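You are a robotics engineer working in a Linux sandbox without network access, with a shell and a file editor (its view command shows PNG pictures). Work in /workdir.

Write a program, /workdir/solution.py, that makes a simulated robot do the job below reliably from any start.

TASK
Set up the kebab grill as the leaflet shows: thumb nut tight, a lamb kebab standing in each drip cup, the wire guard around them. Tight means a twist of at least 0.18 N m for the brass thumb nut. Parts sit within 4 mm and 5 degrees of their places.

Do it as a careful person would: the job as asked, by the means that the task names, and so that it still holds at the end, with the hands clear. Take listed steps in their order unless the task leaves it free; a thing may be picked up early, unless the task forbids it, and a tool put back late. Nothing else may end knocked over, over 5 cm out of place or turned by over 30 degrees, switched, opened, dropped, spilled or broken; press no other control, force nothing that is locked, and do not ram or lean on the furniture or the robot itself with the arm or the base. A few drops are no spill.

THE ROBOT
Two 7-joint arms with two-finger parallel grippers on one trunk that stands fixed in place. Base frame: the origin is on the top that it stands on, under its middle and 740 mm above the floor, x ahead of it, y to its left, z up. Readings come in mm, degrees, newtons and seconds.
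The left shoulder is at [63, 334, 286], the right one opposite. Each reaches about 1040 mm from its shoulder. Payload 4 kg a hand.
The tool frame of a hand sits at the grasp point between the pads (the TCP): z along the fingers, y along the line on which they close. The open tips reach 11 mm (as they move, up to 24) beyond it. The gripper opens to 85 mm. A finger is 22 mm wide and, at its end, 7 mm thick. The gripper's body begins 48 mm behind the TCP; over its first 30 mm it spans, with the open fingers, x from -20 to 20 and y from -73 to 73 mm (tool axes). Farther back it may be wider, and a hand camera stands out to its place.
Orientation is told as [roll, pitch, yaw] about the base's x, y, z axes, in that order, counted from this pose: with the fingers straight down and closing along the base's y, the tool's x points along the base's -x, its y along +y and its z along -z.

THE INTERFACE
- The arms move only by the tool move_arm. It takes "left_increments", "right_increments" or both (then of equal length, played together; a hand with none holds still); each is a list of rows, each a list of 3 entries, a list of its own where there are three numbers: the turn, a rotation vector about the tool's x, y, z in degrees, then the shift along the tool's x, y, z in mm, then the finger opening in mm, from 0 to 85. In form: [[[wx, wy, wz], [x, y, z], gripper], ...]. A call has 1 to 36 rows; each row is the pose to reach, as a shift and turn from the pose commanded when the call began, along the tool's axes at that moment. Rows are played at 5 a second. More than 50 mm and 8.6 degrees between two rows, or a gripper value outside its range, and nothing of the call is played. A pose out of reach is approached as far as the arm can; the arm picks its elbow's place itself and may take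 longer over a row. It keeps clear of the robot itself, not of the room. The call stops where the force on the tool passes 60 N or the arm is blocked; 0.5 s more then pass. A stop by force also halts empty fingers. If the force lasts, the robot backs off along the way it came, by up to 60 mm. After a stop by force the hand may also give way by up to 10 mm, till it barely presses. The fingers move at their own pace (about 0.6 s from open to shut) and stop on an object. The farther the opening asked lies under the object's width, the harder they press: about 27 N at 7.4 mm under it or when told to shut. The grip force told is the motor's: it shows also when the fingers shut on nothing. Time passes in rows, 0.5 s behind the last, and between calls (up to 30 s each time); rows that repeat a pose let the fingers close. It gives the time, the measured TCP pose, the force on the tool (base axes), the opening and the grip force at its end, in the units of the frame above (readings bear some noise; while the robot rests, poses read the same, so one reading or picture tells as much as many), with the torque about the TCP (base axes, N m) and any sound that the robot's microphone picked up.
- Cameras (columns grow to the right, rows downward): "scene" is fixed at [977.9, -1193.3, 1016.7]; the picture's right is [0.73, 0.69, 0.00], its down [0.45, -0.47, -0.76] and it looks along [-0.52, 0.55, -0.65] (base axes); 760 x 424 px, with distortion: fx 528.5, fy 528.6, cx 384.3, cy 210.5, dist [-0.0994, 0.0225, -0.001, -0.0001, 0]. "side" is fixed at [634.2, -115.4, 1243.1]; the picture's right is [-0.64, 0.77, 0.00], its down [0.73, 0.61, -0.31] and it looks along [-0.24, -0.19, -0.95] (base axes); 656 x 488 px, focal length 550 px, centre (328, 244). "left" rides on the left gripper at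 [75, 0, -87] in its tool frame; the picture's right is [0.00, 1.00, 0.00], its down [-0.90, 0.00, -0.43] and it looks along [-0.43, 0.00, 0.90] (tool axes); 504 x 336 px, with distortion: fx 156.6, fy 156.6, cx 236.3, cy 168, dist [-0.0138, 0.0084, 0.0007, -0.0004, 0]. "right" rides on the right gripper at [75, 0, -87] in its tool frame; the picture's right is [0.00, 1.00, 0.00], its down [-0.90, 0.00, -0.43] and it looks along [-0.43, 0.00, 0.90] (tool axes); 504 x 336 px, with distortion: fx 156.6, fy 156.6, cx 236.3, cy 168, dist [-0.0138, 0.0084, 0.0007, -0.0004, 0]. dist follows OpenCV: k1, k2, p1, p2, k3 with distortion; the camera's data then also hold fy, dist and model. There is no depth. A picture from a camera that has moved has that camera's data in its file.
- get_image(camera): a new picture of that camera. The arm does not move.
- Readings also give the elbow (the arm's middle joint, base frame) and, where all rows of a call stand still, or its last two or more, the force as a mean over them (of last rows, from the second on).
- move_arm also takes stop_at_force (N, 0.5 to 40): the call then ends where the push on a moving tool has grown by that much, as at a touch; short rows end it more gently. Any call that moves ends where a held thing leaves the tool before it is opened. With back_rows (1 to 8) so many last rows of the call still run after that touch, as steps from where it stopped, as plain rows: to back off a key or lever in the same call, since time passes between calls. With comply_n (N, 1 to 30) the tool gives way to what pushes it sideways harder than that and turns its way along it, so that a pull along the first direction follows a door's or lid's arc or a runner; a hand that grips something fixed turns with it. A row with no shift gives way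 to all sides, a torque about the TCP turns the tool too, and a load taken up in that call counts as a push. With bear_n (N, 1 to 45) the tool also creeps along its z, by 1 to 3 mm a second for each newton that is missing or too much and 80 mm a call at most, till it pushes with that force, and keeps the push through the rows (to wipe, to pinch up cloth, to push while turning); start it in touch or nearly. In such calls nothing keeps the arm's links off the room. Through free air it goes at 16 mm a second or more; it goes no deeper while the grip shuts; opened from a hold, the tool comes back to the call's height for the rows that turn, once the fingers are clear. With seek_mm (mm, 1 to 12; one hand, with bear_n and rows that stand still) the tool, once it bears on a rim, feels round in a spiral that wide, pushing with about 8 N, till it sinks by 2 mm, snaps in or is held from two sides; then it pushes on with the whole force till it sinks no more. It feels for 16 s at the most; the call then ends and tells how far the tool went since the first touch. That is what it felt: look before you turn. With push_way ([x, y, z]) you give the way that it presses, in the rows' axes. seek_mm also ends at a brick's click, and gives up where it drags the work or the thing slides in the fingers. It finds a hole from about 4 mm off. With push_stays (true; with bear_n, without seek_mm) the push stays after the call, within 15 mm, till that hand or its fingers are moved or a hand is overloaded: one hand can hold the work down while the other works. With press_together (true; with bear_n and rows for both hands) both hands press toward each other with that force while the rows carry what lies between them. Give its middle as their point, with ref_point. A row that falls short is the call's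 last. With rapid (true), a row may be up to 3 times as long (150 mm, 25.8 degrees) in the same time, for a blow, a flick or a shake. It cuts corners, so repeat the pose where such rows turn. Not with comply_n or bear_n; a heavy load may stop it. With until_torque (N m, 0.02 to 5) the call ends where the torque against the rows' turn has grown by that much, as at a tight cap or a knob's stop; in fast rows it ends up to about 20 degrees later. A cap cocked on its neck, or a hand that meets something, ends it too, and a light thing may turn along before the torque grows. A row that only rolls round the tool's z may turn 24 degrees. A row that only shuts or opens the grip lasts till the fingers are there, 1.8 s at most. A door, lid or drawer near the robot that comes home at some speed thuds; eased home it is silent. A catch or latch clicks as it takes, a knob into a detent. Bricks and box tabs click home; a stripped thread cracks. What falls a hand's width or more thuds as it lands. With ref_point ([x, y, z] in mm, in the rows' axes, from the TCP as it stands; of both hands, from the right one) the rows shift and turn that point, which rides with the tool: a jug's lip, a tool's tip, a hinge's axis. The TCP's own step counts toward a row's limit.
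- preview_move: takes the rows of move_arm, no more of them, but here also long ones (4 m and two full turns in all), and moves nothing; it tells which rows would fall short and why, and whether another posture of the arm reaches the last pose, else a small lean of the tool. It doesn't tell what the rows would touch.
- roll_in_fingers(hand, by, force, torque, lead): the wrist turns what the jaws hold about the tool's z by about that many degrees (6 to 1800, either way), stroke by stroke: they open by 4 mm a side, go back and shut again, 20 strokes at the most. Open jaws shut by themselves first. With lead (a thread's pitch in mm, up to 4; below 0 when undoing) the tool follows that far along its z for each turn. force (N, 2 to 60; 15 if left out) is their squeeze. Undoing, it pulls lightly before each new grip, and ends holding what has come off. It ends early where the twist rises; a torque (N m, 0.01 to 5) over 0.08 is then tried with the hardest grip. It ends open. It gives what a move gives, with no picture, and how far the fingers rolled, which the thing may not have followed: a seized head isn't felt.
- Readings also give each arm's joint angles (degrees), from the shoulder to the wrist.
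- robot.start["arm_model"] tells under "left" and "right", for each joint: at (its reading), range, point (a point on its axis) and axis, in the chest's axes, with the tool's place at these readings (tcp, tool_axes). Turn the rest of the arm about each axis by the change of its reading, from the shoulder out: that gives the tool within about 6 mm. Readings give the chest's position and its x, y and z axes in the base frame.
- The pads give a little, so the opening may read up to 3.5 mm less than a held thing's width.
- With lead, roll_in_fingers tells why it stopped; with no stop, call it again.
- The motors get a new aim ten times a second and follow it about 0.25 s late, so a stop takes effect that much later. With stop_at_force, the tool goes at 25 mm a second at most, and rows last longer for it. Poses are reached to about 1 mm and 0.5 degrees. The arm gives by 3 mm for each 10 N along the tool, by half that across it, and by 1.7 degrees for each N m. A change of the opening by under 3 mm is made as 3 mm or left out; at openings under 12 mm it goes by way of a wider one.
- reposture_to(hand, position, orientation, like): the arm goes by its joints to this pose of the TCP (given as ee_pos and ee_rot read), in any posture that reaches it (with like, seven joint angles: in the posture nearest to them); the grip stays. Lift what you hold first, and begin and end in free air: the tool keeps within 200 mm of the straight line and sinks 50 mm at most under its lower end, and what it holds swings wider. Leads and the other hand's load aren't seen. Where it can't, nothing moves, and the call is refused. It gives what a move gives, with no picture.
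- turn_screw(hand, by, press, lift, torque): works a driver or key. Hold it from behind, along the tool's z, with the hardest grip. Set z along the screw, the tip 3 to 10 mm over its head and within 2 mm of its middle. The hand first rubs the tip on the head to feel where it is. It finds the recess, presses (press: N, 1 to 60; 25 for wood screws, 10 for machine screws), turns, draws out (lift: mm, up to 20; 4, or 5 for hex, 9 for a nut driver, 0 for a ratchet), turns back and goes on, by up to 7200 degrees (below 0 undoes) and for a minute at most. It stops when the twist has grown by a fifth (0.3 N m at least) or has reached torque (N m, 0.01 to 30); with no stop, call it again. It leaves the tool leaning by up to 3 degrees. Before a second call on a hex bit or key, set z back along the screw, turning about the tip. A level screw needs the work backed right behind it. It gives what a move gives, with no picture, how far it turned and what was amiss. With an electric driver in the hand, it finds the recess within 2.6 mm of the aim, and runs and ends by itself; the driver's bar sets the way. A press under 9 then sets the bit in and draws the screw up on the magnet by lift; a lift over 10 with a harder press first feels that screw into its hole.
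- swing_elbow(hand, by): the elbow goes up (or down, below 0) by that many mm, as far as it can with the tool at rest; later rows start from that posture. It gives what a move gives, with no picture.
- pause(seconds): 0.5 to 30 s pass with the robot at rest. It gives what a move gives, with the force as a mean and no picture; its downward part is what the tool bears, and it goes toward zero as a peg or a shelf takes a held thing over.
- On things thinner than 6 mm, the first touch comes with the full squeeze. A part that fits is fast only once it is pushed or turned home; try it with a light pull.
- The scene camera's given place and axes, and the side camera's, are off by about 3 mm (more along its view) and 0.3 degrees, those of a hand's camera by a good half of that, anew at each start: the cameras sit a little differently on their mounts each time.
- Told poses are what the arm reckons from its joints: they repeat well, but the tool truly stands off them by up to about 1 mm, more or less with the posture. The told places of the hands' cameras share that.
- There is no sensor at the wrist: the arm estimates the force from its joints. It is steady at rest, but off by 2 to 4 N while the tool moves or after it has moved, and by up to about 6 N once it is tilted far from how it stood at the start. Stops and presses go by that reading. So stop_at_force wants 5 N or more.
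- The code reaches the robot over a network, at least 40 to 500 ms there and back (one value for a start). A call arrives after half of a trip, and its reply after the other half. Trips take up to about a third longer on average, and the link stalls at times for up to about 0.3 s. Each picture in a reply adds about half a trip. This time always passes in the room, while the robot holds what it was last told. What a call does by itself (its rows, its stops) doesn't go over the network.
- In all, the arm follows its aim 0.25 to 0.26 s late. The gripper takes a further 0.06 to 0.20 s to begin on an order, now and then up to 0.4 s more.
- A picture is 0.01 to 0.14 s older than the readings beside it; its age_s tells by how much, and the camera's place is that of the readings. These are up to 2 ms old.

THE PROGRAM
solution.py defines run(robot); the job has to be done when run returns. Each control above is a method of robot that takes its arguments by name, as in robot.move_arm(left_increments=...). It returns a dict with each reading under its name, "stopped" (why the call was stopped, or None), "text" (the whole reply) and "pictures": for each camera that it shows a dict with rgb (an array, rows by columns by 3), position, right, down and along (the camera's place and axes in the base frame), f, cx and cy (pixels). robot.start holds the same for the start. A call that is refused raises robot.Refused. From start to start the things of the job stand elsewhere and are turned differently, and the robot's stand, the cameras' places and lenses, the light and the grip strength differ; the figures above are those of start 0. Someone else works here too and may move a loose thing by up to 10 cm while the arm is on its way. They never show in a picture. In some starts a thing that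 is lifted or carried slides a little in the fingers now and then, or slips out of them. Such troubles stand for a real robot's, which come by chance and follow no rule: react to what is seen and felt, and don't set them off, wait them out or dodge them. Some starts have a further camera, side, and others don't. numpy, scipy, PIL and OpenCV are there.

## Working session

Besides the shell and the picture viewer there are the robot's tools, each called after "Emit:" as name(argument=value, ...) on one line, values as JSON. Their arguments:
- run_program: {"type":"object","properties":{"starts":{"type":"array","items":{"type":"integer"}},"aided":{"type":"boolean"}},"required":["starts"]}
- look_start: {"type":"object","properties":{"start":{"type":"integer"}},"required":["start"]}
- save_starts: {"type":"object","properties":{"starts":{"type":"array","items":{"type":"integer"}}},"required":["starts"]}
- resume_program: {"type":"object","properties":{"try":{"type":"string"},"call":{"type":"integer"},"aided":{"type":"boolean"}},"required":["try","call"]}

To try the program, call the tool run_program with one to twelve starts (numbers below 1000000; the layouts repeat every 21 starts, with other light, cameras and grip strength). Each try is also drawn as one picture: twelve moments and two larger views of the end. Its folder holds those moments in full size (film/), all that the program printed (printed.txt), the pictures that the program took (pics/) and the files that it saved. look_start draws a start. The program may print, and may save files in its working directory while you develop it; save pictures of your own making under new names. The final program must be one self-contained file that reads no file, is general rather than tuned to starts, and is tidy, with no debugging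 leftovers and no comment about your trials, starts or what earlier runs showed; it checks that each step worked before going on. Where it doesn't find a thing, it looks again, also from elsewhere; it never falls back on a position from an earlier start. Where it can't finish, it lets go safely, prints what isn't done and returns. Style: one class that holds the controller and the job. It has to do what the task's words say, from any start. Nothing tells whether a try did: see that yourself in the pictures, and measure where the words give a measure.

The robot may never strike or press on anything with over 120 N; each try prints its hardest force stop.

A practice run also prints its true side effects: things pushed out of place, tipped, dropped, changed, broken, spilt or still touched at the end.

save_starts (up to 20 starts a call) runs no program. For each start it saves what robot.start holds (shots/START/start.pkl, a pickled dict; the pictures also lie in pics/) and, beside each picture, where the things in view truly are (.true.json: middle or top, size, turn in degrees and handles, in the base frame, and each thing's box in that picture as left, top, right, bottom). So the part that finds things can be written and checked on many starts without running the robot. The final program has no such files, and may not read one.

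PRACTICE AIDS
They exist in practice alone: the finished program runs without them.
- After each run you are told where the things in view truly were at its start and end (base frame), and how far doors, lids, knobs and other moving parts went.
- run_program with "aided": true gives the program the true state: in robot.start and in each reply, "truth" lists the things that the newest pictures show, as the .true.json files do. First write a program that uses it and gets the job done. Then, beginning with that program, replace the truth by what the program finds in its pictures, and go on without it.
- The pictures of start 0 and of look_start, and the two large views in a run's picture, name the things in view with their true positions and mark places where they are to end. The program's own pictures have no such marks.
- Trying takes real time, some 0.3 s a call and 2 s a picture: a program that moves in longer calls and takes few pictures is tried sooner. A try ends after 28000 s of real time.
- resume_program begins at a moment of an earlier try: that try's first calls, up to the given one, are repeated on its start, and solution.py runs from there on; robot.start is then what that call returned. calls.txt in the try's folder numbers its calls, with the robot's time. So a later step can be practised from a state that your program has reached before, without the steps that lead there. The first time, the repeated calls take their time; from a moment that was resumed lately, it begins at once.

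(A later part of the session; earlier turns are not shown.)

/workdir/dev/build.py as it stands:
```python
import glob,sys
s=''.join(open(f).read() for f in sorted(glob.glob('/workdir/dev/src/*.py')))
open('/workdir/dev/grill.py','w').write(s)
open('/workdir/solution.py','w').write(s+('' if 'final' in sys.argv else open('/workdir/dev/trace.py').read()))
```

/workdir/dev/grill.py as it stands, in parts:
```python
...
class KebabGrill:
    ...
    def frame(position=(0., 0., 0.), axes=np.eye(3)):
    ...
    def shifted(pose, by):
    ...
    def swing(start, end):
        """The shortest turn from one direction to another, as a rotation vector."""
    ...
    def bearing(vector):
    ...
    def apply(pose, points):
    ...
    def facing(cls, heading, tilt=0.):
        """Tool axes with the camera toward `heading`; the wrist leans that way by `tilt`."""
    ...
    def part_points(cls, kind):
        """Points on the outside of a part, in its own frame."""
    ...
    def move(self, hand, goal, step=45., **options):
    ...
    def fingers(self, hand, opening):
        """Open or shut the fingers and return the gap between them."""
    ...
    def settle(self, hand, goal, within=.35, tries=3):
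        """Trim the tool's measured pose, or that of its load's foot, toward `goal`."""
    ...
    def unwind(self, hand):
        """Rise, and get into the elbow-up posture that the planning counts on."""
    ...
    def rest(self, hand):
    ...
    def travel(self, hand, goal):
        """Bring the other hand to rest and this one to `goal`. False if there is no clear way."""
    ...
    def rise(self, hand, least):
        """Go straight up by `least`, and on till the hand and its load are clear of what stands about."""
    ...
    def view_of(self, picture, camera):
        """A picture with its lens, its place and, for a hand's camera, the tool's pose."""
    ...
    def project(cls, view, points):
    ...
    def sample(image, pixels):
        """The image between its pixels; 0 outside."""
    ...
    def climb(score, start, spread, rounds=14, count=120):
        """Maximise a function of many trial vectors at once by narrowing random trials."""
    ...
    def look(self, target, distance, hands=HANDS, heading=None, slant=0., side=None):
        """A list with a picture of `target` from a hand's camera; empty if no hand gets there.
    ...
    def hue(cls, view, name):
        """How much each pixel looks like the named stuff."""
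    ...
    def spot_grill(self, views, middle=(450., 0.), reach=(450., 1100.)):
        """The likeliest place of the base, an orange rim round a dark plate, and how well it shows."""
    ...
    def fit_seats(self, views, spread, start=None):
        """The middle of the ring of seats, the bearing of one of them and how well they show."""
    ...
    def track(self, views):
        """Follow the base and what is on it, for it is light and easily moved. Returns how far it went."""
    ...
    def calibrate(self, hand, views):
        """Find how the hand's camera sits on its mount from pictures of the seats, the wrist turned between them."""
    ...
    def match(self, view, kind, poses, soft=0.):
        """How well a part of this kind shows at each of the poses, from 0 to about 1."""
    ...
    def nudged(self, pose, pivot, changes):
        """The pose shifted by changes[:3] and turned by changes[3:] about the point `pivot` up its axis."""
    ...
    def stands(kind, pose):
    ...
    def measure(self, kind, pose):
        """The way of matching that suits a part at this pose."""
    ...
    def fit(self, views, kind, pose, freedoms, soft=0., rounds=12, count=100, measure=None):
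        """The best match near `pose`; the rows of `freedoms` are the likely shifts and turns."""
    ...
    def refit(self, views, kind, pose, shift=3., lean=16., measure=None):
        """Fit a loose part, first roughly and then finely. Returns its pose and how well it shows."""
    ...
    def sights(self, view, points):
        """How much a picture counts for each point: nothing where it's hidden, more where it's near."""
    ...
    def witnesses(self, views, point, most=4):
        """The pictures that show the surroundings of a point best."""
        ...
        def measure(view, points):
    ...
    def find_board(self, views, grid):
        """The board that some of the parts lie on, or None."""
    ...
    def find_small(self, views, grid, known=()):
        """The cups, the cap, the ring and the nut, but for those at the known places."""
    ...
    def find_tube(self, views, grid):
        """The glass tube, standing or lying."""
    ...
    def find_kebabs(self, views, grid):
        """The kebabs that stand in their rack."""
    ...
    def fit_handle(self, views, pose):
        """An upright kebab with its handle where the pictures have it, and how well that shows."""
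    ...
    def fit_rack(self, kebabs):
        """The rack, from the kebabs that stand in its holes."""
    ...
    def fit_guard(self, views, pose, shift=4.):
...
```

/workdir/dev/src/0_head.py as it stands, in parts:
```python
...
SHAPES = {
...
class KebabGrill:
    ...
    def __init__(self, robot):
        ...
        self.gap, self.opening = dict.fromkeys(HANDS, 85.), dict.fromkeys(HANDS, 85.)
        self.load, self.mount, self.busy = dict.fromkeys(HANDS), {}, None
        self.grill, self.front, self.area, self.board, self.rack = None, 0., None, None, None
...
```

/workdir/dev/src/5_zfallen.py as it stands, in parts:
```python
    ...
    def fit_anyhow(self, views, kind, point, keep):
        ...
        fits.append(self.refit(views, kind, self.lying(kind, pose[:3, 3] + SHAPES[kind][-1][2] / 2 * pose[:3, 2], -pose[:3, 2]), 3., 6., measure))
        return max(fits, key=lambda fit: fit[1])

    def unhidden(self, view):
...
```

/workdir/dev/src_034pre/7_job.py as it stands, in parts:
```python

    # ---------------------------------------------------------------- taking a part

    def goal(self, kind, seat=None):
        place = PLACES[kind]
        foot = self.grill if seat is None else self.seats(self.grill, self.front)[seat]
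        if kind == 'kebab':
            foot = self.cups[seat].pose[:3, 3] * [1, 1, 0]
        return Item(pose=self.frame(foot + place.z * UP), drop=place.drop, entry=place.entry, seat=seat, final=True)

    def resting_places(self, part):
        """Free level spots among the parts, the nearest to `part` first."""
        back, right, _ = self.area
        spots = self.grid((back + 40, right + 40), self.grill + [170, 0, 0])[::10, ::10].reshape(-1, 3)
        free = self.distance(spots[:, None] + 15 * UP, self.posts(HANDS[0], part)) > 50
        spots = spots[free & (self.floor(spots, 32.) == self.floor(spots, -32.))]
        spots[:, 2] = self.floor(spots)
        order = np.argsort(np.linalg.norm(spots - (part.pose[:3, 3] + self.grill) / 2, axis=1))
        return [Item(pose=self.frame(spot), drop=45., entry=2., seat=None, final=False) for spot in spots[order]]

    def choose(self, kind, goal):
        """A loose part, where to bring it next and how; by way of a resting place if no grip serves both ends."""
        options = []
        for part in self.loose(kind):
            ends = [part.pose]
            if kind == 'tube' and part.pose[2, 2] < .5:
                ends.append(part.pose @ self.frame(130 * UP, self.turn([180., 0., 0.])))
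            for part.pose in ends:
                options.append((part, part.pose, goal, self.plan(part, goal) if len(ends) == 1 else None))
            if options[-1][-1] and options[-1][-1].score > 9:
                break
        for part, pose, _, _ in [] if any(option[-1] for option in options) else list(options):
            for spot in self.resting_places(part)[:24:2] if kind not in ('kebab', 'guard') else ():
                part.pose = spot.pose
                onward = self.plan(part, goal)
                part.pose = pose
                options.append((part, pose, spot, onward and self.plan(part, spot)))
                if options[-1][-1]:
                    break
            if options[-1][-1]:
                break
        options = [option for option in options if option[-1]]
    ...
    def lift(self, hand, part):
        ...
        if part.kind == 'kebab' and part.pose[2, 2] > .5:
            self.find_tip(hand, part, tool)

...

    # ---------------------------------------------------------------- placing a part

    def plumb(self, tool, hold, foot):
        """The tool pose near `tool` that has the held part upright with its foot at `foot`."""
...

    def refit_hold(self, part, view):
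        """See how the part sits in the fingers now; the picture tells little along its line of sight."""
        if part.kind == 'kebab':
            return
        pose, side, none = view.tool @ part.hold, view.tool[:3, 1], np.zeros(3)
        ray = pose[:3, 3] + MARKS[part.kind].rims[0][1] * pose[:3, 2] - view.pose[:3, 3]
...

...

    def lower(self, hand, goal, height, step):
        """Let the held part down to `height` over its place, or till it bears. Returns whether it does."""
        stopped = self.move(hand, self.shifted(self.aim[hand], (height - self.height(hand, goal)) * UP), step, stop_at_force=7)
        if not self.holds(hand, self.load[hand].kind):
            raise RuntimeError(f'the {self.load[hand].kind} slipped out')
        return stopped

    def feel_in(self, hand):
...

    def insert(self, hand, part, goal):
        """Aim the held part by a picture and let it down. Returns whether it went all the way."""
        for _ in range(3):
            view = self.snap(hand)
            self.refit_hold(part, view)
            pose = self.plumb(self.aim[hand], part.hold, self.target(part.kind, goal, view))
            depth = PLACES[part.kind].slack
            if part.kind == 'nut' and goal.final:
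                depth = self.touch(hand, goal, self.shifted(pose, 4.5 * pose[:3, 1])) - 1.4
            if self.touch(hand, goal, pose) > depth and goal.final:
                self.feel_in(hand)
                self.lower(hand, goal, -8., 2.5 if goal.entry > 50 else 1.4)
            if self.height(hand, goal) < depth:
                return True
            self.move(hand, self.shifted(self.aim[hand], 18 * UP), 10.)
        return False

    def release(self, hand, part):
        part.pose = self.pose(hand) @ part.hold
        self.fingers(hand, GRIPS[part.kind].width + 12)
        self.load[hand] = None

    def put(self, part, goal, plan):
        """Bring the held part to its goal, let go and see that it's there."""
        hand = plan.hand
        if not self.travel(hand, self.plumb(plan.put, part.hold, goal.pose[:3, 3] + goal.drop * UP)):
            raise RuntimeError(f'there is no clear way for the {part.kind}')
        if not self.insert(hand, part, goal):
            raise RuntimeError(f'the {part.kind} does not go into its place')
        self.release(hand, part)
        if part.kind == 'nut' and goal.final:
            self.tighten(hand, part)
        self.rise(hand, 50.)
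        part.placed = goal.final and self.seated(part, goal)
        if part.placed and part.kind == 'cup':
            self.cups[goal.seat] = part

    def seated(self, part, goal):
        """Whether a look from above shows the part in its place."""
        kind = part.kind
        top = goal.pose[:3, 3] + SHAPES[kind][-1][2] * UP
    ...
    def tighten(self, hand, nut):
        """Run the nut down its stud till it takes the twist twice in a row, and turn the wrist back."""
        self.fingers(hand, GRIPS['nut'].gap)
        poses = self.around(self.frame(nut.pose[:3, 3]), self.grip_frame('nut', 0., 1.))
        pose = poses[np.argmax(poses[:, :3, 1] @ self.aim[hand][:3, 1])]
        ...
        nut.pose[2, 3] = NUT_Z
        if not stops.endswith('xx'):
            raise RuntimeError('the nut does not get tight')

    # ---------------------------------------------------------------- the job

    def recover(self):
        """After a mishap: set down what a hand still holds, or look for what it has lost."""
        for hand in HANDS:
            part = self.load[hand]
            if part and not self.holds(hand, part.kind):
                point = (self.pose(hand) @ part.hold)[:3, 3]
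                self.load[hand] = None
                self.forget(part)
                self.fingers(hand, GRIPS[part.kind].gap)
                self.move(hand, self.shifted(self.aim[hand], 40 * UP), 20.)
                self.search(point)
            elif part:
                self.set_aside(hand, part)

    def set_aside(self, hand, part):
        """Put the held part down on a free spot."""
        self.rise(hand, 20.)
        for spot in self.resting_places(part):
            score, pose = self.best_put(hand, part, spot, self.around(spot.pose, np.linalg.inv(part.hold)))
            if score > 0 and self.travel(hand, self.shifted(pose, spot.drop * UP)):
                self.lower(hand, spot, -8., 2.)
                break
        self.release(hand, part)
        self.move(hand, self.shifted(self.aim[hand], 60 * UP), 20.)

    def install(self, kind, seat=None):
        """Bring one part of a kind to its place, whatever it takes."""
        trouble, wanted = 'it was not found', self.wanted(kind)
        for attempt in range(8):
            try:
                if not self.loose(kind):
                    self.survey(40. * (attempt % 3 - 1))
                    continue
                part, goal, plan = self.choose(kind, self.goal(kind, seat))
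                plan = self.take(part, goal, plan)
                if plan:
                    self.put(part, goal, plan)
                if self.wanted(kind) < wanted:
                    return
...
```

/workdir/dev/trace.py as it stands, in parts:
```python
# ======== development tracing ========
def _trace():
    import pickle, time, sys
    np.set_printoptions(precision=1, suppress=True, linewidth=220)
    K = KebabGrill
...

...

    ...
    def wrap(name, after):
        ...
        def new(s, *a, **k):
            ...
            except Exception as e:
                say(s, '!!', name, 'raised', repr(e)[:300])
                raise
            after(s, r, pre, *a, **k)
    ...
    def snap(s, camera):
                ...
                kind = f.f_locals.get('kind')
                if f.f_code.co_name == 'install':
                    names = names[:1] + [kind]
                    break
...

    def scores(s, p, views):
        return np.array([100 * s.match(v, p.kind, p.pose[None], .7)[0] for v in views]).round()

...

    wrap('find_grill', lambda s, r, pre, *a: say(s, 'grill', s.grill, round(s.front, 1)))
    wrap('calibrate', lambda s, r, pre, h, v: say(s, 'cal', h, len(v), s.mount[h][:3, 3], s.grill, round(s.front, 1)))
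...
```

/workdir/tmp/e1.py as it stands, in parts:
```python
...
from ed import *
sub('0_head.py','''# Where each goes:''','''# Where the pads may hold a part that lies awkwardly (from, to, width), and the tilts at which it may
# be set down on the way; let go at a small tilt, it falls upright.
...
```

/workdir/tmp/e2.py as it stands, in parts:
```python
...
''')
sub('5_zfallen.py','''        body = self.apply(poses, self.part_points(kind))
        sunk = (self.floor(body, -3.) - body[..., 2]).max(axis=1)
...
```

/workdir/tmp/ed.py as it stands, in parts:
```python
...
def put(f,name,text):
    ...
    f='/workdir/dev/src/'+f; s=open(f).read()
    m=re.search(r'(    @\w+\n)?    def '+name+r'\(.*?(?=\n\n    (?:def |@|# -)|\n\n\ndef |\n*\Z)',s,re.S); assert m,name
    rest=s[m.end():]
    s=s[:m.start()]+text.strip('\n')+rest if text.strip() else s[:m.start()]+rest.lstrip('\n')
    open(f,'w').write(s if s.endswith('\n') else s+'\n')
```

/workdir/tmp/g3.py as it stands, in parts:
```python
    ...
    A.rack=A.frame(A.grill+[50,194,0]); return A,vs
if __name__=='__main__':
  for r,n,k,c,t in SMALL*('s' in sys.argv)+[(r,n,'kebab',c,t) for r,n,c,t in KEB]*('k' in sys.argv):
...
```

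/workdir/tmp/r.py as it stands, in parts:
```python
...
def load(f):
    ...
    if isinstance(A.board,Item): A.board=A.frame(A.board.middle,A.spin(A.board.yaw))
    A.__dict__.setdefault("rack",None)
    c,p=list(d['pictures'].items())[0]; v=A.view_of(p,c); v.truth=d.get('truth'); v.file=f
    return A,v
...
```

View /workdir/tmp/a.png

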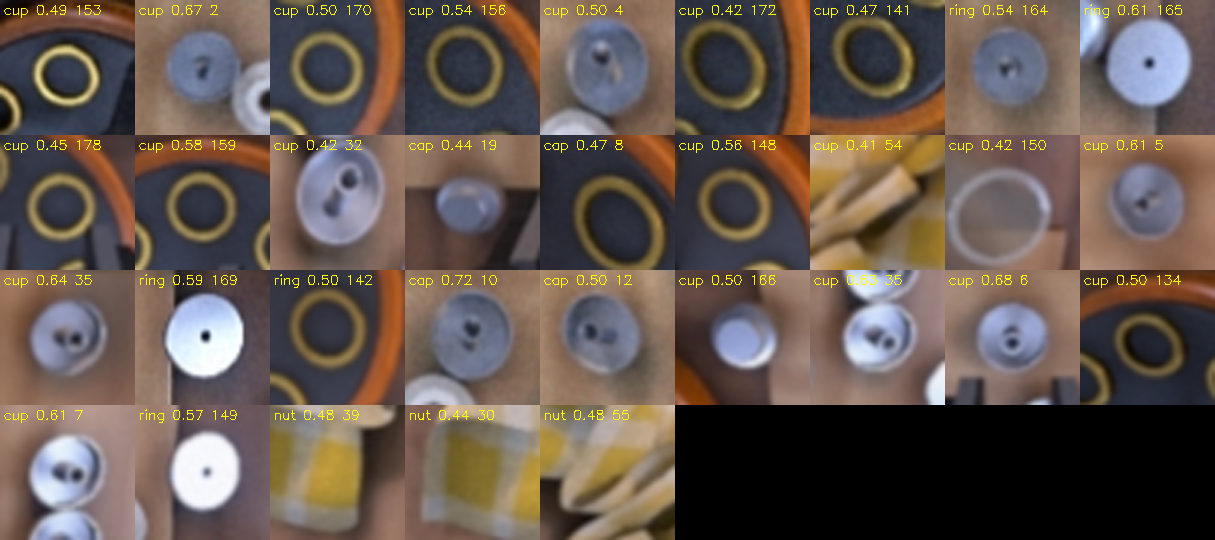

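```bash
cd /workdir && cat > dev/src/6_scene.py <<'EOF'

    # ---------------------------------------------------------------- knowing the scene

    def find_grill(self, views):
        """Spot the base from afar, then find its seats from above."""
        for _ in range(3):
            self.grill = self.spot_grill(views)[0]
            self.area = self.area or (self.grill[0] - 150, self.grill[1] - 560, self.grill[1] + 560)
            above = self.look(self.grill + PLATE_Z * UP, 340., heading=0.)
            if above:
                self.grill, self.front, shows = self.fit_seats(above, [15., 15., 15.], self.spot_grill(above, self.grill, 160.)[0])
                if shows > 1.4:
                    return
            for hand in HANDS:
                self.rest(hand)
            views = [self.snap(camera) for camera in self.robot.start['pictures']]
            self.area = None
        raise RuntimeError('the base of the grill was not found')

    def check_camera(self, hand):
        """Calibrate a hand's camera over the seats; once more if the base is moved meanwhile."""
        for _ in range(3):
            offset, views = (self.grill - self.shoulder[hand]) * [1, 1, 0], []
            radius, azimuth = np.linalg.norm(offset), self.bearing(offset)
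            spot = self.shoulder[hand] * [1, 1, 0] + np.clip(radius, 270, 580) * self.flat(azimuth) + 255 * UP
            for spin in (-120, -40, 40, 120) if radius < 760 else ():
                if self.travel(hand, self.frame(spot, self.facing(azimuth + spin))):
                    views.append(self.snap(hand))
                    if self.track(views[-1:]) > 12:
                        break
            else:
                return self.calibrate(hand, views) if len(views) > 2 else None

    def survey(self):
        """Look over the top on both sides of the grill and note all loose parts."""
        views = []
        for index, y in enumerate((-490., -330., -170., 170., 330., 490.)[::1 if self.busy == 'right' else -1]):
            for x in (-70., 110.)[::(-1) ** index]:
                views += self.look(self.grill + [x, y, 0.], 350., heading=0.)
        grid = self.grid(self.grill + [-260, -660, 0], self.grill + [270, 660, 0])
        self.board = self.find_board(views, grid)
        tall = self.view_rack(self.find_kebabs(views, grid)) + self.find_guard(views, grid)
        self.note(tall + self.find_small(views, grid, [part.pose[:3, 3] for part in tall]) + self.find_tube(views, grid))
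        self.track(self.look(self.grill + PLATE_Z * UP, 340., heading=0.))

    def look_round(self, point):
        """Pictures from four spots round a point, for tall things hide each other."""
        spots = point * [1, 1, 0] + np.array([[-45, -75, 0], [45, -75, 0], [45, 75, 0], [-45, 75, 0]])
        return [view for spot in spots for view in self.look(spot, 350., heading=0.)]

    def view_rack(self, kebabs):
        """All the kebabs that stand in the rack with the given ones."""
        if not kebabs:
            return []
        feet = np.array([part.pose[:3, 3] for part in sorted(kebabs, key=lambda part: -part.score)])
        feet = feet[np.linalg.norm(feet - feet[0], axis=1) < 200]
        middle = (feet.min(axis=0) + feet.max(axis=0)) / 2
        views = self.look_round(middle)
        return self.in_rack(self.find_kebabs(views, self.grid(middle - 170, middle + 170)) if views else kebabs)

    def in_rack(self, kebabs):
        """Those of the kebabs that stand in a hole. If many of them don't, it is the rack that is elsewhere."""
        def holes(part):
            return np.linalg.norm(self.apply(self.rack, HOLES) - part.pose[:3, 3] * [1, 1, 0], axis=1).min() < 18

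        if len(kebabs) > 1 and (self.rack is None or sum(not holes(part) for part in kebabs) > 1):
            self.rack = self.fit_rack(kebabs)
        return [part for part in kebabs if self.rack is None or holes(part)]

    def note(self, found):
        """Add parts to the scene, the clearest first, unless enough of their kind or another one is there."""
        for part in sorted(found, key=lambda part: -part.score):
            if self.missing(part.kind) and all(np.linalg.norm(self.middle(part) - self.middle(other)) > 22 for other in self.parts):
                self.parts.append(part)
                x, y, _ = self.middle(part)
                self.area = (min(self.area[0], x), min(self.area[1], y), max(self.area[2], y))

    def search(self, point):
        """Look round a point: follow the base, strike out what is gone and hunt for what is missing."""
        views, grid = self.look_round(point), self.grid(point - 280, point + 280)
        self.track(views)
        for part in list(self.parts):
            seen = [view for view in self.witnesses(views, self.middle(part)) if self.sights(view, self.middle(part)) > .3]
            if len(seen) > 1 and not self.still_there(part, seen):
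                self.forget(part)
        if self.missing('kebab') and views:
            self.note(self.in_rack(self.find_kebabs(views, grid)))
        for kind, find in (('tube', self.find_tube), ('guard', self.find_guard)):
            self.note(find(views, grid) if self.missing(kind) else [])
        for kinds in (('kebab',), ('cup', 'cap', 'ring'), ('nut',)):
            if views and any(map(self.missing, kinds)):
                self.hunt(kinds, views, grid)

    def still_there(self, part, views):
        """Whether pictures from afar show a part where it is taken to be; if it's on the grill, a close one decides."""
        kind = part.kind
        covered = kind == 'cup' and any(other.kind == 'kebab' and other.seat == part.seat for other in self.parts)
        if part.placed and (covered or kind not in ('cup', 'kebab')):
            return True
        if kind == 'kebab' and self.stands(kind, part.pose):
            pose, score = self.fit_handle(views, self.shifted(self.frame(part.pose[:3, 3]), 180 * (part.pose[:3, 2] - UP)))
            shows = score > .5
        else:
            pose = self.fit(views, kind, part.pose, 2 * np.eye(6)[:2], .7, 6, 48)[0]
            shows = max(self.shows([view], kind, pose) for view in views) > (.5 if part.placed else .33)
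        return shows or part.placed and self.seated(part)

    def hunt(self, kinds, views, grid):
        """Find missing parts of the given kinds, whichever way they lie."""
        def guess(views, point, keep):
            fits = [self.part(kind, *self.fit_anyhow(views, kind, point, keep)) for kind in kinds if self.missing(kind)]
            return max(fits, key=lambda part: part.score)

        found, centre = [], grid.mean(axis=(0, 1))
        guesses = [guess(self.witnesses(views, point, 3), point, 2) for point in self.suspects(kinds[0], views, grid)
                   if self.witnesses(views, point)]
        for rough in sorted(guesses, key=lambda part: np.linalg.norm(self.middle(part) - centre) / 1500 - part.score)[:4]:
            point = self.middle(rough)
            if rough.score < .2 or not any(map(self.missing, kinds)) or any(np.linalg.norm(self.middle(part) - point) < 25 for part in found):
                continue
            self.parts.append(rough)
            close = [view for side in (0., 120., 240.)
                     for view in self.look(point, 260. if kinds[0] == 'kebab' else 190., slant=25., side=side)]
            self.forget(rough)
            found.append(guess(close, point, 5) if len(close) > 1 else rough)
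            found[-1].fallen = True
            self.note([part for part in found[-1:] if part.score > .5])
        self.note([part for part in found if part.score > .33])

    @staticmethod
    def middle(part):
        return part.pose[:3, 3] + SHAPES[part.kind][-1][2] / 2 * part.pose[:3, 2]

    def wanted(self, kind):
        """How many parts of a kind are still to be placed."""
        return (SEATS if kind in ('cup', 'kebab') else 1) - sum(part.placed and part.kind == kind for part in self.parts)

    def loose(self, kind):
        return sorted((part for part in self.parts if part.kind == kind and not part.placed), key=lambda part: -part.score)

    def missing(self, kind):
        return self.wanted(kind) > len(self.loose(kind))

    def forget(self, part):
        self.parts = [other for other in self.parts if other is not part]
        self.cups = {seat: cup for seat, cup in self.cups.items() if cup is not part}

    def examine(self, part, views):
        """Fit a part anew in close pictures; they have to show it."""
        kind = part.kind
        if kind != 'tube' and not self.stands(kind, part.pose):
            part.pose = self.fit(views, kind, part.pose, np.diag([1.5, 1.5, 0., 0., 0., 1.5])[[0, 1, 5]], .5)[0]
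            shows = self.shows(views, kind, part.pose) > .22
        elif kind == 'kebab':
            part.pose, score = self.fit_handle(views, part.pose)
            shows = score > .45
        else:
            if kind == 'guard':
                part.pose = self.fit_guard(views, part.pose, 3.)[0]
            else:
                part.pose = self.refit(views, kind, part.pose, 3., 2. if kind == 'tube' else 12.)[0]
            if part.pose[2, 2] > .9:
                self.level(part, views)
            shows = min(self.shows([view], kind, part.pose) for view in views) > .3
        if not shows:
            raise RuntimeError(f'the {kind} is not where it was seen')

    def shows(self, views, kind, pose):
        return sum(self.measure(kind, pose)(view, kind, pose[None], .7)[0] for view in views) / len(views)

    def level(self, part, views):
        """Take a part to stand flat, unless the pictures clearly have it leaning on something."""
        pose = self.nudged(part.pose, MARKS[part.kind].rims[0][1], np.r_[0., 0., 0., self.swing(part.pose[:3, 2], UP)])
        radius = SHAPES[part.kind][0][0]
        floors = {float(self.floor(pose[:3, 3], grow)) for grow in (-radius - 2, radius + 8 * (part.kind == 'cap') + 2)}
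        flats = [self.fit(views, part.kind, self.shifted(pose, (floor - pose[2, 3]) * UP), np.eye(6)[:2] * 2, 0., 8, 48)[0]
                 for floor in floors]
        flat = max(flats, key=lambda flat: self.shows(views, part.kind, flat))
        doubt = .3 if part.kind in ('tube', 'guard') else .12 if len(floors) == 1 and not part.fallen else .06
        if self.shows(views, part.kind, flat) > self.shows(views, part.kind, part.pose) - doubt:
            part.pose = flat
EOF
cat > tmp/e3.py <<'EOF'
import sys,re; sys.path.insert(0,'/workdir/tmp')
from ed import *
s=open('dev/src/7_job.py').read()
def keep(name):
    return re.search(r'(    @\w+\n)?    def '+name+r'\(.*?(?=\n\n    (?:def |@|# -)|\n\n\ndef |\n*\Z)',s,re.S).group(0)+'\n\n'
out='''
    # ---------------------------------------------------------------- taking a part

    def holds(self, hand, grip):
        return abs(self.now[hand + '_opening'] - grip.width - .5) < 3.5

    def check_hold(self, hand):
        if not self.holds(hand, self.load[hand].grip):
            raise RuntimeError(f'the {self.load[hand].kind} slipped out')

    def take(self, plan):
        """Look closely, grip and lift. Returns the plan that was followed, or None if a new one is needed."""
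        part, hand, kind = plan.part, plan.hand, plan.part.kind
        planned = part.pose = plan.pick @ np.linalg.inv(plan.grip.local)
        top = self.middle(part) + max(part.pose[2, 2] * SHAPES[kind][-1][2] / 2, 10.) * UP
        large = kind == 'guard' or kind in ('tube', 'kebab') and part.pose[2, 2] < .7
        views = self.look(top, 220. if large else 170., (hand,), self.bearing(plan.pick[:3, 0]), 20. * (kind == 'kebab'))
        if views:
            self.examine(part, views)
        if np.abs(self.apply(part.pose - planned, self.part_points(kind))).max() > 4:
            plan = self.plan(part, plan.grips, [plan.goal], (hand,))
            if plan is None:
                return None
            planned = part.pose = plan.pick @ np.linalg.inv(plan.grip.local)
        self.misses.append(plan.pick)
        self.opening[hand] = self.gap[hand] = plan.grip.gap
        if not self.travel(hand, self.shifted(plan.pick, 65 * UP)):
            raise RuntimeError(f'there is no clear way to the {kind}')
        self.examine(part, views + [self.snap(hand)])
        pick = part.pose @ np.linalg.inv(planned) @ plan.pick
        away = UP - pick[2, 1] * pick[:3, 1]
        near = self.shifted(pick, 28 * away)
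        self.move(hand, near, 12., stop_at_force=9)
        self.settle(hand, near)
        self.move(hand, self.shifted(self.aim[hand], -28 * away), 4., stop_at_force=8)
        if np.linalg.norm(self.pose(hand)[:3, 3] - pick[:3, 3]) < 4:
            self.fingers(hand, plan.grip.shut)
            if self.holds(hand, plan.grip):
                self.misses.pop()
                self.lift(hand, part, plan.grip)
                return plan
            self.fingers(hand, plan.grip.gap)
        self.move(hand, self.shifted(self.aim[hand], 65 * away), 20.)
        raise RuntimeError(f'the fingers did not get hold of the {kind}')

    def lift(self, hand, part, grip):
        """Note how the part sits between the pads, and raise it."""
        tool, racked = self.pose(hand), part.kind == 'kebab' and self.stands('kebab', part.pose)
        hold = np.linalg.inv(tool) @ part.pose
        if part.kind != 'guard':
            axis = hold[:3, 2] * [1, 0, 1] / np.hypot(hold[0, 2], hold[2, 2])
            hold = self.nudged(hold, grip.pivot, np.r_[0., 0., 0., self.swing(hold[:3, 2], axis)])
            hold[1, 3] = 0.
        part.hold, part.grip, part.origin, self.load[hand] = hold, grip, self.aim[hand], part
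        self.rise(hand, 75. if racked else 45.)
        self.check_hold(hand)
        if racked:
            self.find_tip(hand, part, tool)

'''+keep('find_tip')+'''    # ---------------------------------------------------------------- placing a part

'''+keep('plumb')+keep('refit_hold').replace('''        if part.kind == 'kebab':
            return
''','''        if part.kind == 'kebab':
            return self.refit_kebab(part, view) if part.grip.odd else None
''')+'''    def refit_kebab(self, part, view):
        """A kebab that was picked up lying may have swung about the pads."""
        pose, side = view.tool @ part.hold, view.tool[:3, 1]

        def swung(trials):
            return self.nudged(pose, part.grip.pivot, np.c_[trials[:, :1] * pose[:3, 2], trials[:, 1:] * side])

        best, _ = self.climb(lambda trials: self.stripes(view, 'kebab', swung(trials), .5) - .004 * ((trials / [1.5, 4.]) ** 2).sum(axis=1),
                             np.zeros(2), [1.5, 4.])
        part.hold = np.linalg.inv(view.tool) @ swung(best[None])[0]

'''+keep('height')+'''    def lower(self, hand, goal, height, step):
        """Let the held part down to `height` over its place, or till it bears. Returns whether it does."""
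        stopped = self.move(hand, self.shifted(self.aim[hand], (height - self.height(hand, goal)) * UP), step, stop_at_force=7)
        self.check_hold(hand)
        return stopped

'''+keep('feel_in')+keep('touch')+'''    def insert(self, hand, part, goal):
        """Aim the held part by a picture and let it down all the way."""
        for _ in range(3):
            view = self.snap(hand)
            self.refit_hold(part, view)
            if self.track([view]) > 15:
                raise RuntimeError('the grill was moved')
            pose = self.plumb(self.aim[hand], part.hold, self.goal(part.kind, goal.seat).pose[:3, 3])
            depth = PLACES[part.kind].slack
            if part.kind == 'nut':
                depth = self.touch(hand, goal, self.shifted(pose, 4.5 * pose[:3, 1])) - 1.4
            if self.touch(hand, goal, pose) > depth:
                self.feel_in(hand)
                self.lower(hand, goal, -8., 2.5 if goal.entry > 50 else 1.4)
            if self.height(hand, goal) < depth:
                return
            self.move(hand, self.shifted(self.aim[hand], 18 * UP), 10.)
        raise RuntimeError(f'the {part.kind} does not go into its place')

    def release(self, hand, spread):
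        part = self.load[hand]
        part.pose = self.pose(hand) @ part.hold
        self.fingers(hand, min(part.grip.width + spread, 85.))
        self.load[hand] = None

    def carry(self, hand, pose):
        if not self.travel(hand, pose):
            raise RuntimeError(f'there is no clear way for the {self.load[hand].kind}')
        self.check_hold(hand)

    def put(self, plan):
        """Bring the held part to its place on the grill, let go and see that it's there."""
        part, hand, goal = plan.part, plan.hand, plan.goal
        self.carry(hand, self.plumb(plan.put, part.hold, goal.pose[:3, 3] + goal.drop * UP))
        self.insert(hand, part, goal)
        self.release(hand, goal.spread)
        tight = part.kind == 'nut' and self.tighten(hand, part)
        self.rise(hand, 50.)
        part.seat = goal.seat
        if not (tight if part.kind == 'nut' else self.seated(part)):
            raise RuntimeError(f'the {part.kind} does not sit as it should')
        part.placed = True
        if part.kind == 'cup':
            self.cups[goal.seat] = part

    def set_down(self, hand, pose, spread):
        """Let the held part down with the tool at `pose`, and let go."""
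        self.carry(hand, self.shifted(pose, 45 * UP))
        self.move(hand, self.shifted(pose, 12 * UP), 8., stop_at_force=7)
        self.move(hand, self.shifted(pose, -2 * UP), 2., stop_at_force=7)
        if self.aim[hand][2, 3] > pose[2, 3] + 15:
            self.feel_in(hand)
        self.release(hand, spread)
        self.rise(hand, 50.)

    def seated(self, part):
        """Whether a look from above, or failing that a second one, shows the part in its place."""
        kind = part.kind
        for side in (None, self.bearing(self.middle(part) - self.grill)):
            top = self.goal(kind, part.seat).pose[:3, 3] + SHAPES[kind][-1][2] * UP
            views = self.look(top, 260. if kind in ('ring', 'cup') else 200., slant=20. * (kind == 'kebab' or side is not None), side=side)
            if not views:
                return side is None
            self.track(views)
            place = self.goal(kind, part.seat).pose
            if kind == 'kebab':
                handle, score = self.fit_handle(views, place)
                pose = self.nudged(place, 0., np.r_[0., 0., 0., self.swing(UP, (handle[:3, 3] - place[:3, 3]) / 180 + UP)])
            else:
                pose, score = self.fit(views, kind, place, np.eye(6)[:2] * 1.5, .7, 8, 48)
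            if score > .3 and np.linalg.norm(pose[:3, 3] - place[:3, 3]) < 4.5:
                part.pose = pose
                return True
        return False

'''+keep('tighten').replace('''        """Run the nut down its stud till it takes the twist twice in a row, and turn the wrist back."""''','''        """Run the nut down its stud and turn the wrist back. Returns whether it took the twist twice in a row."""''').replace('self.around(self.frame(nut.pose[:3, 3]), self.grip_frame(\'nut\', 0., 1.))','self.alike(\'nut\', self.frame(nut.pose[:3, 3])) @ self.grip_frame(\'nut\', 0., 1.)').replace('''        if not stops.endswith('xx'):
            raise RuntimeError('the nut does not get tight')
''','''        return stops.endswith('xx')
''')+'''    # ---------------------------------------------------------------- the job

    def bring(self, kind):
        """Take a part of this kind to its place, or to a stopover. Till that is done, the part is in doubt."""
        self.doubt = self.loose(kind)[0]
        plan = self.choose(kind)
        self.doubt = plan.part
        plan = self.take(plan)
        if plan and plan.goal.final:
            self.put(plan)
        elif plan:
            self.set_down(plan.hand, plan.put, plan.goal.spread)
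        if not plan or plan.goal.final or plan.part.pose[2, 2] > .99:
            self.doubt = None

    def unload(self, hand):
        """After a mishap: put what the hand still holds back where it came from, or note where it was lost."""
        part = self.load[hand]
        if self.holds(hand, part.grip):
            self.rise(hand, 20.)
            self.set_down(hand, part.origin, part.grip.gap - part.grip.width)
        else:
            self.release(hand, 25.)
            self.rise(hand, 40.)

    def prepare(self):
        """Get the arms ready and learn where everything is, keeping over the tallest part meanwhile."""
        views = [self.view_of(picture, camera) for camera, picture in self.robot.start['pictures'].items()]
        self.unknown = [(0., 0., 3000., -1., 195.)]
        for hand in HANDS:
            self.unwind(hand)
        self.find_grill(views)
        for hand in HANDS[::1 if self.busy == 'left' else -1]:
            self.check_camera(hand)
        self.survey()
        self.unknown = []

    def work(self):
        """Place the parts in the leaflet's order. Whatever goes wrong, find out how things stand and go on."""
        tiles = itertools.cycle([(x, y, 0.) for x in (30., -270.) for y in (-300., 300., 0., -600., 600.)])
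        least, idle, troubles = np.inf, 0, []
        while left := [kind for kind in PLACES for _ in range(self.wanted(kind))]:
            if len(left) < least:
                least, idle, troubles = len(left), 0, []
            if len(troubles) > 8 or idle > 30 or idle > 12 and not troubles and not self.loose(left[0]):
                raise RuntimeError(troubles[-1] if self.loose(left[0]) else f'the {left[0]} was not found')
            idle += 1
            try:
                if self.load[self.busy]:
                    self.unload(self.busy)
                elif self.doubt:
                    point = self.middle(self.doubt)
                    self.forget(self.doubt)
                    self.doubt = None
                    self.search(point)
                elif self.loose(left[0]):
                    self.bring(left[0])
                else:
                    self.search(self.grill + next(tiles))
            except (RuntimeError, self.robot.Refused) as error:
                troubles.append(error)

    def run(self):
        try:
            self.prepare()
            self.work()
        except (RuntimeError, self.robot.Refused) as error:
            print('Not done:', ', '.join(f'{self.wanted(kind)} {kind}' for kind in PLACES if self.wanted(kind)), f'({error})')
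        for hand in HANDS:
            with contextlib.suppress(RuntimeError, self.robot.Refused):
                if self.load[hand]:
                    self.move(hand, self.shifted(self.aim[hand], -300 * UP), 5., stop_at_force=7)
                    self.release(hand, 20.)
                    self.rise(hand, 50.)
                self.rest(hand)


def run(robot):
    KebabGrill(robot).run()
'''
open('dev/src/7_job.py','w').write(out)
sub('0_head.py','''self.load, self.mount, self.busy = dict.fromkeys(HANDS), {}, None''','''self.load, self.mount, self.busy, self.doubt = dict.fromkeys(HANDS), {}, None, None''')
sub('5_zfallen.py','''        return max(fits, key=lambda fit: fit[1])
''','''        pose, score = max(fits, key=lambda fit: fit[1])
        return pose, score - (0. if kind == 'kebab' else self.off_colour(views, kind, pose))

    def off_colour(self, views, kind, pose):
        """What a small part's score loses for brass inside its outline, or the nut's for brass round it."""
        radius, low, high = max(SHAPES[kind])
        shares = np.array([1.5, 1.8] if kind == 'nut' else [.55, .7, .85])[:, None, None]
        points = self.apply(pose, (shares * radius * self.flat(np.arange(0., 360., 20.))).reshape(-1, 3) + (low + high) / 2 * UP)
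        brass = [self.sample(self.hue(view, 'brass'), self.project(view, points)) > np.median(self.hue(view, 'brass')) + .15 for view in views]
        return max(np.mean(brass) - .08, 0.) * (.5 if kind == 'nut' else 1.5)
''')
EOF
python tmp/e3.py && python - <<'EOF'
s=open('/workdir/dev/trace.py').read()
a=s.index("    wrap('find_grill'"); b=s.index("\n\n_trace()")
s=s[:a]+'''    def slab(f):
        return None if f is None else (f[:2, 3].round().tolist(), round(float(KebabGrill.bearing(f[:3, 0]))))

    wrap('find_grill', lambda s, r, pre, *a: say(s, 'grill', s.grill, round(s.front, 1)))
    wrap('calibrate', lambda s, r, pre, h, v: say(s, 'cal', h, len(v), s.mount[h][:3, 3], s.grill, round(s.front, 1)))
    wrap('fit_anyhow', lambda s, r, pre, v, k, p, keep: say(s, 'anyhow', [x.n for x in v], pp(s.part(k, *r)), 'mid', s.middle(s.part(k, *r)), '%.2f' % r[1]))
    wrap('choose', lambda s, r, pre, k: say(s, '== choose', pp(r.part), f'seat {r.goal.seat}' if r.goal.final else 'RELAY ' + pp(s.part(k, r.put @ np.linalg.inv(r.grip.local), 0)), r.hand,
                                         f'score {r.score:.1f} lean {np.degrees(np.arccos(min(1, -r.pick[2, 2]))):.0f}>{np.degrees(np.arccos(min(1, -r.put[2, 2]))):.0f}', 'ODD w%.0f' % r.grip.width if r.grip.odd else ''))
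    wrap('examine', lambda s, r, pre, p, v: say(s, 'examine', [x.n for x in v], pp(p), 'moved', p.pose[:3, 3] - pre[id(p)][0][:3, 3], scores(s, p, v)))
    wrap('take', lambda s, r, pre, pl: say(s, 'take', 'ok' if r else '!! REPLAN', held(s, pl.hand)))
    wrap('find_tip', lambda s, r, pre, h, p, t: say(s, 'tip', count[0], None if p.hole is None else p.hole - p.pose[:3, 3], 'foot moved', p.hold[:3, 3] - pre[id(p)][1][:3, 3]))
    wrap('refit_hold', lambda s, r, pre, p, v: say(s, 'hold', v.n, 'foot moved', p.hold[:3, 3] - pre[id(p)][1][:3, 3], 'turned', s.swing(pre[id(p)][1][:3, 2], p.hold[:3, 2]), round(100 * s.match(v, p.kind, (v.tool @ p.hold)[None], .7)[0])))
    wrap('track', lambda s, r, pre, v: say(s, 'track', v and v[0].n, s.grill, '%.1f went %.1f' % (s.front, r), '!! MOVED' * bool(r > 5)))
    wrap('lower', lambda s, r, pre, h, g, z, st: (r or z < 0) and say(s, 'lower', 'height %.1f' % s.height(h, g), held(s, h)[:60], '' if s.height(h, g) < PLACES[s.load[h].kind].slack else '!! HIGH'))
    wrap('feel_in', lambda s, r, pre, h: say(s, 'seek', [l for l in s.now['text'].split('\\n') if 'first touch' in l], held(s, h)))
    wrap('seated', lambda s, r, pre, p: say(s, 'seated', count[0], pp(p), p.pose[:3, 3] - s.goal(p.kind, p.seat).pose[:3, 3], scores(s, p, [last[0]]), '' if r else '!! NOT SEATED'))
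    wrap('tighten', lambda s, r, pre, h, p: say(s, 'tight', r, s.now[h + '_ee_pos'], s.now[h + '_joint angles']))
    wrap('follow', lambda s, r, pre, h, g: r or say(s, '!! no way', h, s.aim[h][:3, 3], g[:3, 3]))
    wrap('still_there', lambda s, r, pre, p, v: r or say(s, '-- gone', pp(p), scores(s, p, v)))
    wrap('survey', lambda s, r, pre: say(s, 'parts', slab(s.board), slab(s.rack), ' '.join(f'{pp(p)}:{p.score:.2f}' for p in s.parts)))
    wrap('search', lambda s, r, pre, p: say(s, '-- search', p, count[0], 'fallen', [pp(p) for p in s.parts if p.fallen and not p.placed], 'missing', [k for k in PLACES if s.missing(k)]))
    for name in ('unload', 'set_down'):
        wrap(name, lambda s, r, pre, *a, name=name: say(s, '--', name, count[0], s.doubt and pp(s.doubt)))
    wrap('bring', lambda *a: None)
    wrap('run', lambda s, r, pre: say(s, 'END', ' '.join(f'{k}:{s.wanted(k)}' for k in PLACES)))
'''+s[b:]
s=s.replace("if f.f_code.co_name == 'install':","if f.f_code.co_name == 'bring':").replace("100 * s.match(v, p.kind, p.pose[None], .7)[0] for v in views","100 * s.shows([v], p.kind, p.pose) for v in views")
s=s.replace("                say(s, '!!', name, 'raised', repr(e)[:300])\n","                if not hasattr(e, 'told'):\n                    say(s, '!!', name, 'raised', repr(e)[:300])\n                    e.told = 1\n")
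s=s.replace("names = names[:1] + [kind]","names = names[:1] + [str(kind)]")
open('/workdir/dev/trace.py','w').write(s)
s=open('/workdir/tmp/r.py').read()
s=s.replace('''    A.__dict__.setdefault("rack",None)
''','''    A.__dict__.setdefault("rack",None); A.__dict__.setdefault("unknown",[]); A.__dict__.setdefault("misses",[]); A.__dict__.setdefault("doubt",None)
    for p in A.parts: vars(p).setdefault('fallen',False); vars(p).setdefault('seat',None)
''')
open('/workdir/tmp/r.py','w').write(s)
EOF
python dev/build.py && cd tmp && cat > g5.py <<'EOF'
from g3 import *
for r,n,k,c,t in SMALL:
    A,vs=views(r,n); c=np.array(c,float); out=f'{r[4:]} {n} {k} {t}:'
    pose,s=A.fit_anyhow(vs[2:],k,c,3); out+=f' near {s:.2f} off {A.off_colour(vs[2:],k,pose):.2f} |'
    for p in A.suspects(k,vs[:2],A.grid(c-260,c+260)):
        w=A.witnesses(vs[:2],p)
        if not w: continue
        pose,s=A.fit_anyhow(w,k,p,2); d=np.linalg.norm(p-c); g=np.hypot(*(p-A.grill)[:2])<100
        out+=f" {'*' if d<30 else 'G' if g else ''}{s:.2f}({A.off_colour(w,k,pose):.2f})"
    print(out)
EOF
python g5.py
```

```text
start5 112 cup 138: near 0.55 off 0.00 | 0.55(0.00) *0.57(0.00) 0.64(0.00) 0.61(0.00) G-0.28(0.77) -0.51(0.88)
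start13 92 cup 33: near 0.56 off 0.00 | 0.67(0.00) *0.29(0.00) 0.57(0.00) 0.16(0.00) G-0.02(0.52) G0.02(0.52)
start13 99 cup 139: near 0.45 off 0.00 | 0.64(0.00) *0.38(0.00) 0.50(0.00) 0.38(0.00) 0.17(0.00) G-0.16(0.57)
start13 127 ring 106: near 0.59 off 0.00 | 0.62(0.00) 0.54(0.00) 0.32(0.00) 0.48(0.00) 0.43(0.00) *0.63(0.00)
start19 107 cup 180: near 0.45 off 0.00 | *0.56(0.00) 0.61(0.00) 0.52(0.00) 0.40(0.00) G-0.49(0.94)
start19 121 cap 18: near 0.77 off 0.00 | 0.40(0.00) 0.62(0.00) 0.55(0.00) 0.57(0.00) *0.83(0.00) 0.48(0.00)
start5 105 cup 6: near 0.53 off 0.00 | 0.62(0.00) *0.61(0.00) 0.49(0.00) 0.57(0.00) 0.38(0.00) 0.38(0.00)
start5 75 cup 0: near 0.66 off 0.00 | *0.70(0.00) 0.24(0.00) -0.97(1.17) -0.47(0.88) 0.42(0.00) 0.26(0.00)
start5 82 cup 0: near 0.68 off 0.00 | 0.61(0.00) *0.68(0.00) 0.20(0.00) 0.36(0.00) 0.20(0.00) 0.61(0.00)
start5 119 ring 0: near 0.78 off 0.00 | 0.59(0.00) 0.52(0.00) 0.48(0.00) 0.42(0.05) *0.85(0.00) 0.38(0.00)
start13 120 cap 0: near 0.83 off 0.00 | *0.88(0.00) 0.36(0.00) 0.56(0.00) 0.72(0.00) 0.66(0.00) 0.55(0.02)
start19 114 cup 6: near 0.65 off 0.00 | 0.63(0.00) 0.57(0.00) *0.70(0.00) 0.65(0.00) 0.61(0.00) G-0.13(0.63)
start19 89 cup 6: near 0.64 off 0.00 | *0.73(0.00) 0.44(0.00) 0.27(0.00) 0.27(0.00) 0.33(0.00) 0.33(0.00)
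start19 128 ring 0: near 0.69 off 0.00 | 0.33(0.07) 0.46(0.00) 0.58(0.00) 0.47(0.00) 0.40(0.00) *0.86(0.00)
start5 126 nut 180: near 0.54 off 0.08 | *0.79(0.00) 0.24(0.10) 0.29(0.06) 0.08(0.16) -0.16(0.46)
start19 135 nut 90: near 0.20 off 0.23 | 0.31(0.17) 0.26(0.18) *0.16(0.24) 0.26(0.22) 0.13(0.18) 0.07(0.20)
```

```bash
cd /workdir && python - <<'EOF'
import sys; sys.path.insert(0,'/workdir/tmp')
from ed import *
put('5_zfallen.py','off_colour','''
    def brassy(self, views, kind, pose):
        """The share of brass inside the outline of a supposed part; an empty seat looks much like a cup."""
        radius, low, high = max(SHAPES[kind])
        rings = np.multiply.outer([.55, .7, .85], radius * self.flat(np.arange(0., 360., 20.))).reshape(-1, 3)
        points = self.apply(pose, rings + (low + high) / 2 * UP)
        return np.mean([self.sample(self.hue(view, 'brass'), self.project(view, points)) > np.median(self.hue(view, 'brass')) + .15
                        for view in views])
''')
sub('5_zfallen.py',"score - (0. if kind == 'kebab' else self.off_colour(views, kind, pose))","score - (0. if kind in ('kebab', 'nut') else 1.5 * max(self.brassy(views, kind, pose) - .08, 0.))")
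EOF
python dev/build.py; cd tmp && cat > g6.py <<'EOF'
from g3 import *
import os
def lean(P): return np.degrees(np.arccos(min(1,-P[2,2])))
def tell(A,p):
    k=p.part.kind; end=p.put@np.linalg.inv(p.grip.local)
    return f"{p.hand} {p.score:.1f} w{p.grip.width:.0f} {'odd' if p.grip.odd else 'std'} c{p.grip.cost:.1f} lean {lean(p.pick):.0f}>{lean(p.put):.0f} "+(f'seat {p.goal.seat}' if p.goal.final else f'RELAY {end[:3,3]} tilt {tilt(end):.0f}')
def furnish(A,k,kebabs=3):
    """what is on the grill by then"""
    A.parts=[p for p in A.parts if list(PLACES).index(p.kind)>=list(PLACES).index(k) and (p.kind!=k or k in ('cup','kebab'))]
    for kind in list(PLACES)[:list(PLACES).index(k)+(k=='kebab')]:
        for i in range(7 if kind=='cup' else kebabs if kind=='kebab' else 1):
            g=A.goals(kind)[0]; p=A.part(kind,g.pose,1); p.placed=True; p.seat=g.seat; A.parts.append(p)
            if kind=='cup': A.cups[g.seat]=p
if __name__=='__main__':
  cache=pickle.load(open('fits.pkl','rb')) if os.path.exists('fits.pkl') else {}
  for r,n,k,c,t in SMALL*('s' in sys.argv)+[(r,n,'kebab',c,t) for r,n,c,t in KEB]*('k' in sys.argv):
    A,vs=views(r,n); c=np.array(c,float)
    if (r,n) not in cache: cache[r,n]=A.fit_anyhow(vs[2:],k,c,5); pickle.dump(cache,open('fits.pkl','wb'))
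    furnish(A,k,int(os.environ.get('K',3))); p=A.part(k,*cache[r,n]); p.fallen=True
    if 'alone' in sys.argv: A.parts=[q for q in A.parts if q.placed or q.kind!=k]
    A.parts.append(p); t0=time.time()
    try:
        pl=A.choose(k); out=tell(A,pl) if pl.part is p else 'OTHER PART'
    except RuntimeError as e: out=str(e)
    print(f'{r[4:]} {n} {k} {A.middle(p)} {tilt(p.pose):.0f} az {A.bearing(p.pose[:3,2]):.0f}: {out}  {time.time()-t0:.1f}s',flush=True)
EOF
python g6.py s k
```

```text
start5 112 cup [ 477.7 -125.9   17.5] 133 az 19: left 9.3 w46 odd c0.1 lean 37>63 RELAY [ 288.4 -315.1   18.6] tilt 35  3.7s
start13 92 cup [ 533.1 -486.    21.9] 29 az 2: right 13.0 w13 std c0.6 lean 14>30 seat 4  0.2s
start13 99 cup [ 323.  -573.9   27. ] 141 az -171: right -3.9 w46 odd c0.1 lean 12>55 RELAY [ 319.2 -532.8   30.2] tilt 80  5.9s
start13 127 ring [ 335.7 -418.9   24.4] 107 az 79: right -6.6 w50 odd c0.1 lean 6>67 RELAY [ 435.2 -617.    28.4] tilt 45  2.5s
start19 107 cup [ 341.4 -382.9   16.8] 175 az -1: right -6.4 w46 odd c0.5 lean 11>57 RELAY [ 301.4 -470.    39.6] tilt 138  5.9s
start19 121 cap [ 153.1 -464.1   12.4] 18 az -174: right 11.1 w50 std c2.4 lean 26>30 seat None  0.1s
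start5 105 cup [ 248.4 -203.4   27.4] 4 az -87: left 15.2 w13 std c0.0 lean 20>22 seat 2  0.0s
start5 75 cup [ 422.  -589.    18.3] 5 az -115: right 15.7 w13 std c0.0 lean 17>22 seat 2  0.0s
start5 82 cup [ 480.6 -381.4   19.4] 5 az 65: right 16.0 w13 std c0.0 lean 27>22 seat 2  0.0s
start5 119 ring [ 210.6 -172.8   19.1] 3 az -96: right 10.1 w50 std c0.3 lean 45>44 seat None  0.2s
start13 120 cap [ 277.3 -552.5   16.9] 2 az -30: right 14.6 w50 std c1.2 lean 17>15 seat None  0.0s
start19 114 cup [ 438.2 -510.2   19.9] 9 az 4: right 12.3 w13 std c0.6 lean 39>30 seat 3  0.4s
start19 89 cup [ 153.2 -692.5   19.4] 3 az -130: right 12.4 w13 std c0.6 lean 28>30 seat 3  0.2s
start19 128 ring [ 216.1 -427.    19.2] 3 az -19: right 10.0 w50 std c0.3 lean 47>44 seat None  0.2s
start5 126 nut [ 112.8 -424.2    9. ] 175 az 124: right -8.0 w29 odd c2.3 lean 35>30 RELAY [ 230.  -220.    27.7] tilt 180  1.8s
start19 135 nut [ 248.7 -697.4   14.7] 92 az -86: right 8.1 w29 odd c0.1 lean 33>15 RELAY [ 342.8 -565.1   16.9] tilt 45  1.5s
start5 29 kebab [271.9  95.9  56.5] 80 az -99: OTHER PART  7.0s
start5 45 kebab [358.9 124.9  35.3] 109 az -90: OTHER PART  5.8s
start13 29 kebab [ 371.1 -200.5   54.7] 73 az -80: OTHER PART  5.0s
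start13 42 kebab [446.4  12.5  12. ] 91 az 20: left 13.9 w12 odd c1.4 lean 23>68 seat 2  0.4s
start13 63 kebab [ 517.5 -229.9   23.1] 101 az -78: right 14.0 w12 odd c1.2 lean 12>90 seat 2  0.2s
start13 71 kebab [414.7 -20.6  12.1] 90 az 5: left 13.9 w12 odd c1.3 lean 23>68 seat 2  0.4s
start19 29 kebab [184.7  26.7  35.7] 110 az 105: OTHER PART  7.1s
start19 42 kebab [ 214.4 -123.8   12.8] 90 az 179: left 13.3 w12 odd c1.3 lean 23>68 seat 2  1.0s
start19 50 kebab [332.8  46.5  11.1] 90 az 29: OTHER PART  7.0s
start19 63 kebab [288.1 -57.8  46.8] 92 az 174: left 11.3 w12 odd c1.6 lean 24>68 seat 6  1.1s
start19 71 kebab [141.6 -65.9  32.8] 107 az -178: left 0.2 w12 odd c1.1 lean 6>112 seat 2  0.8s
```

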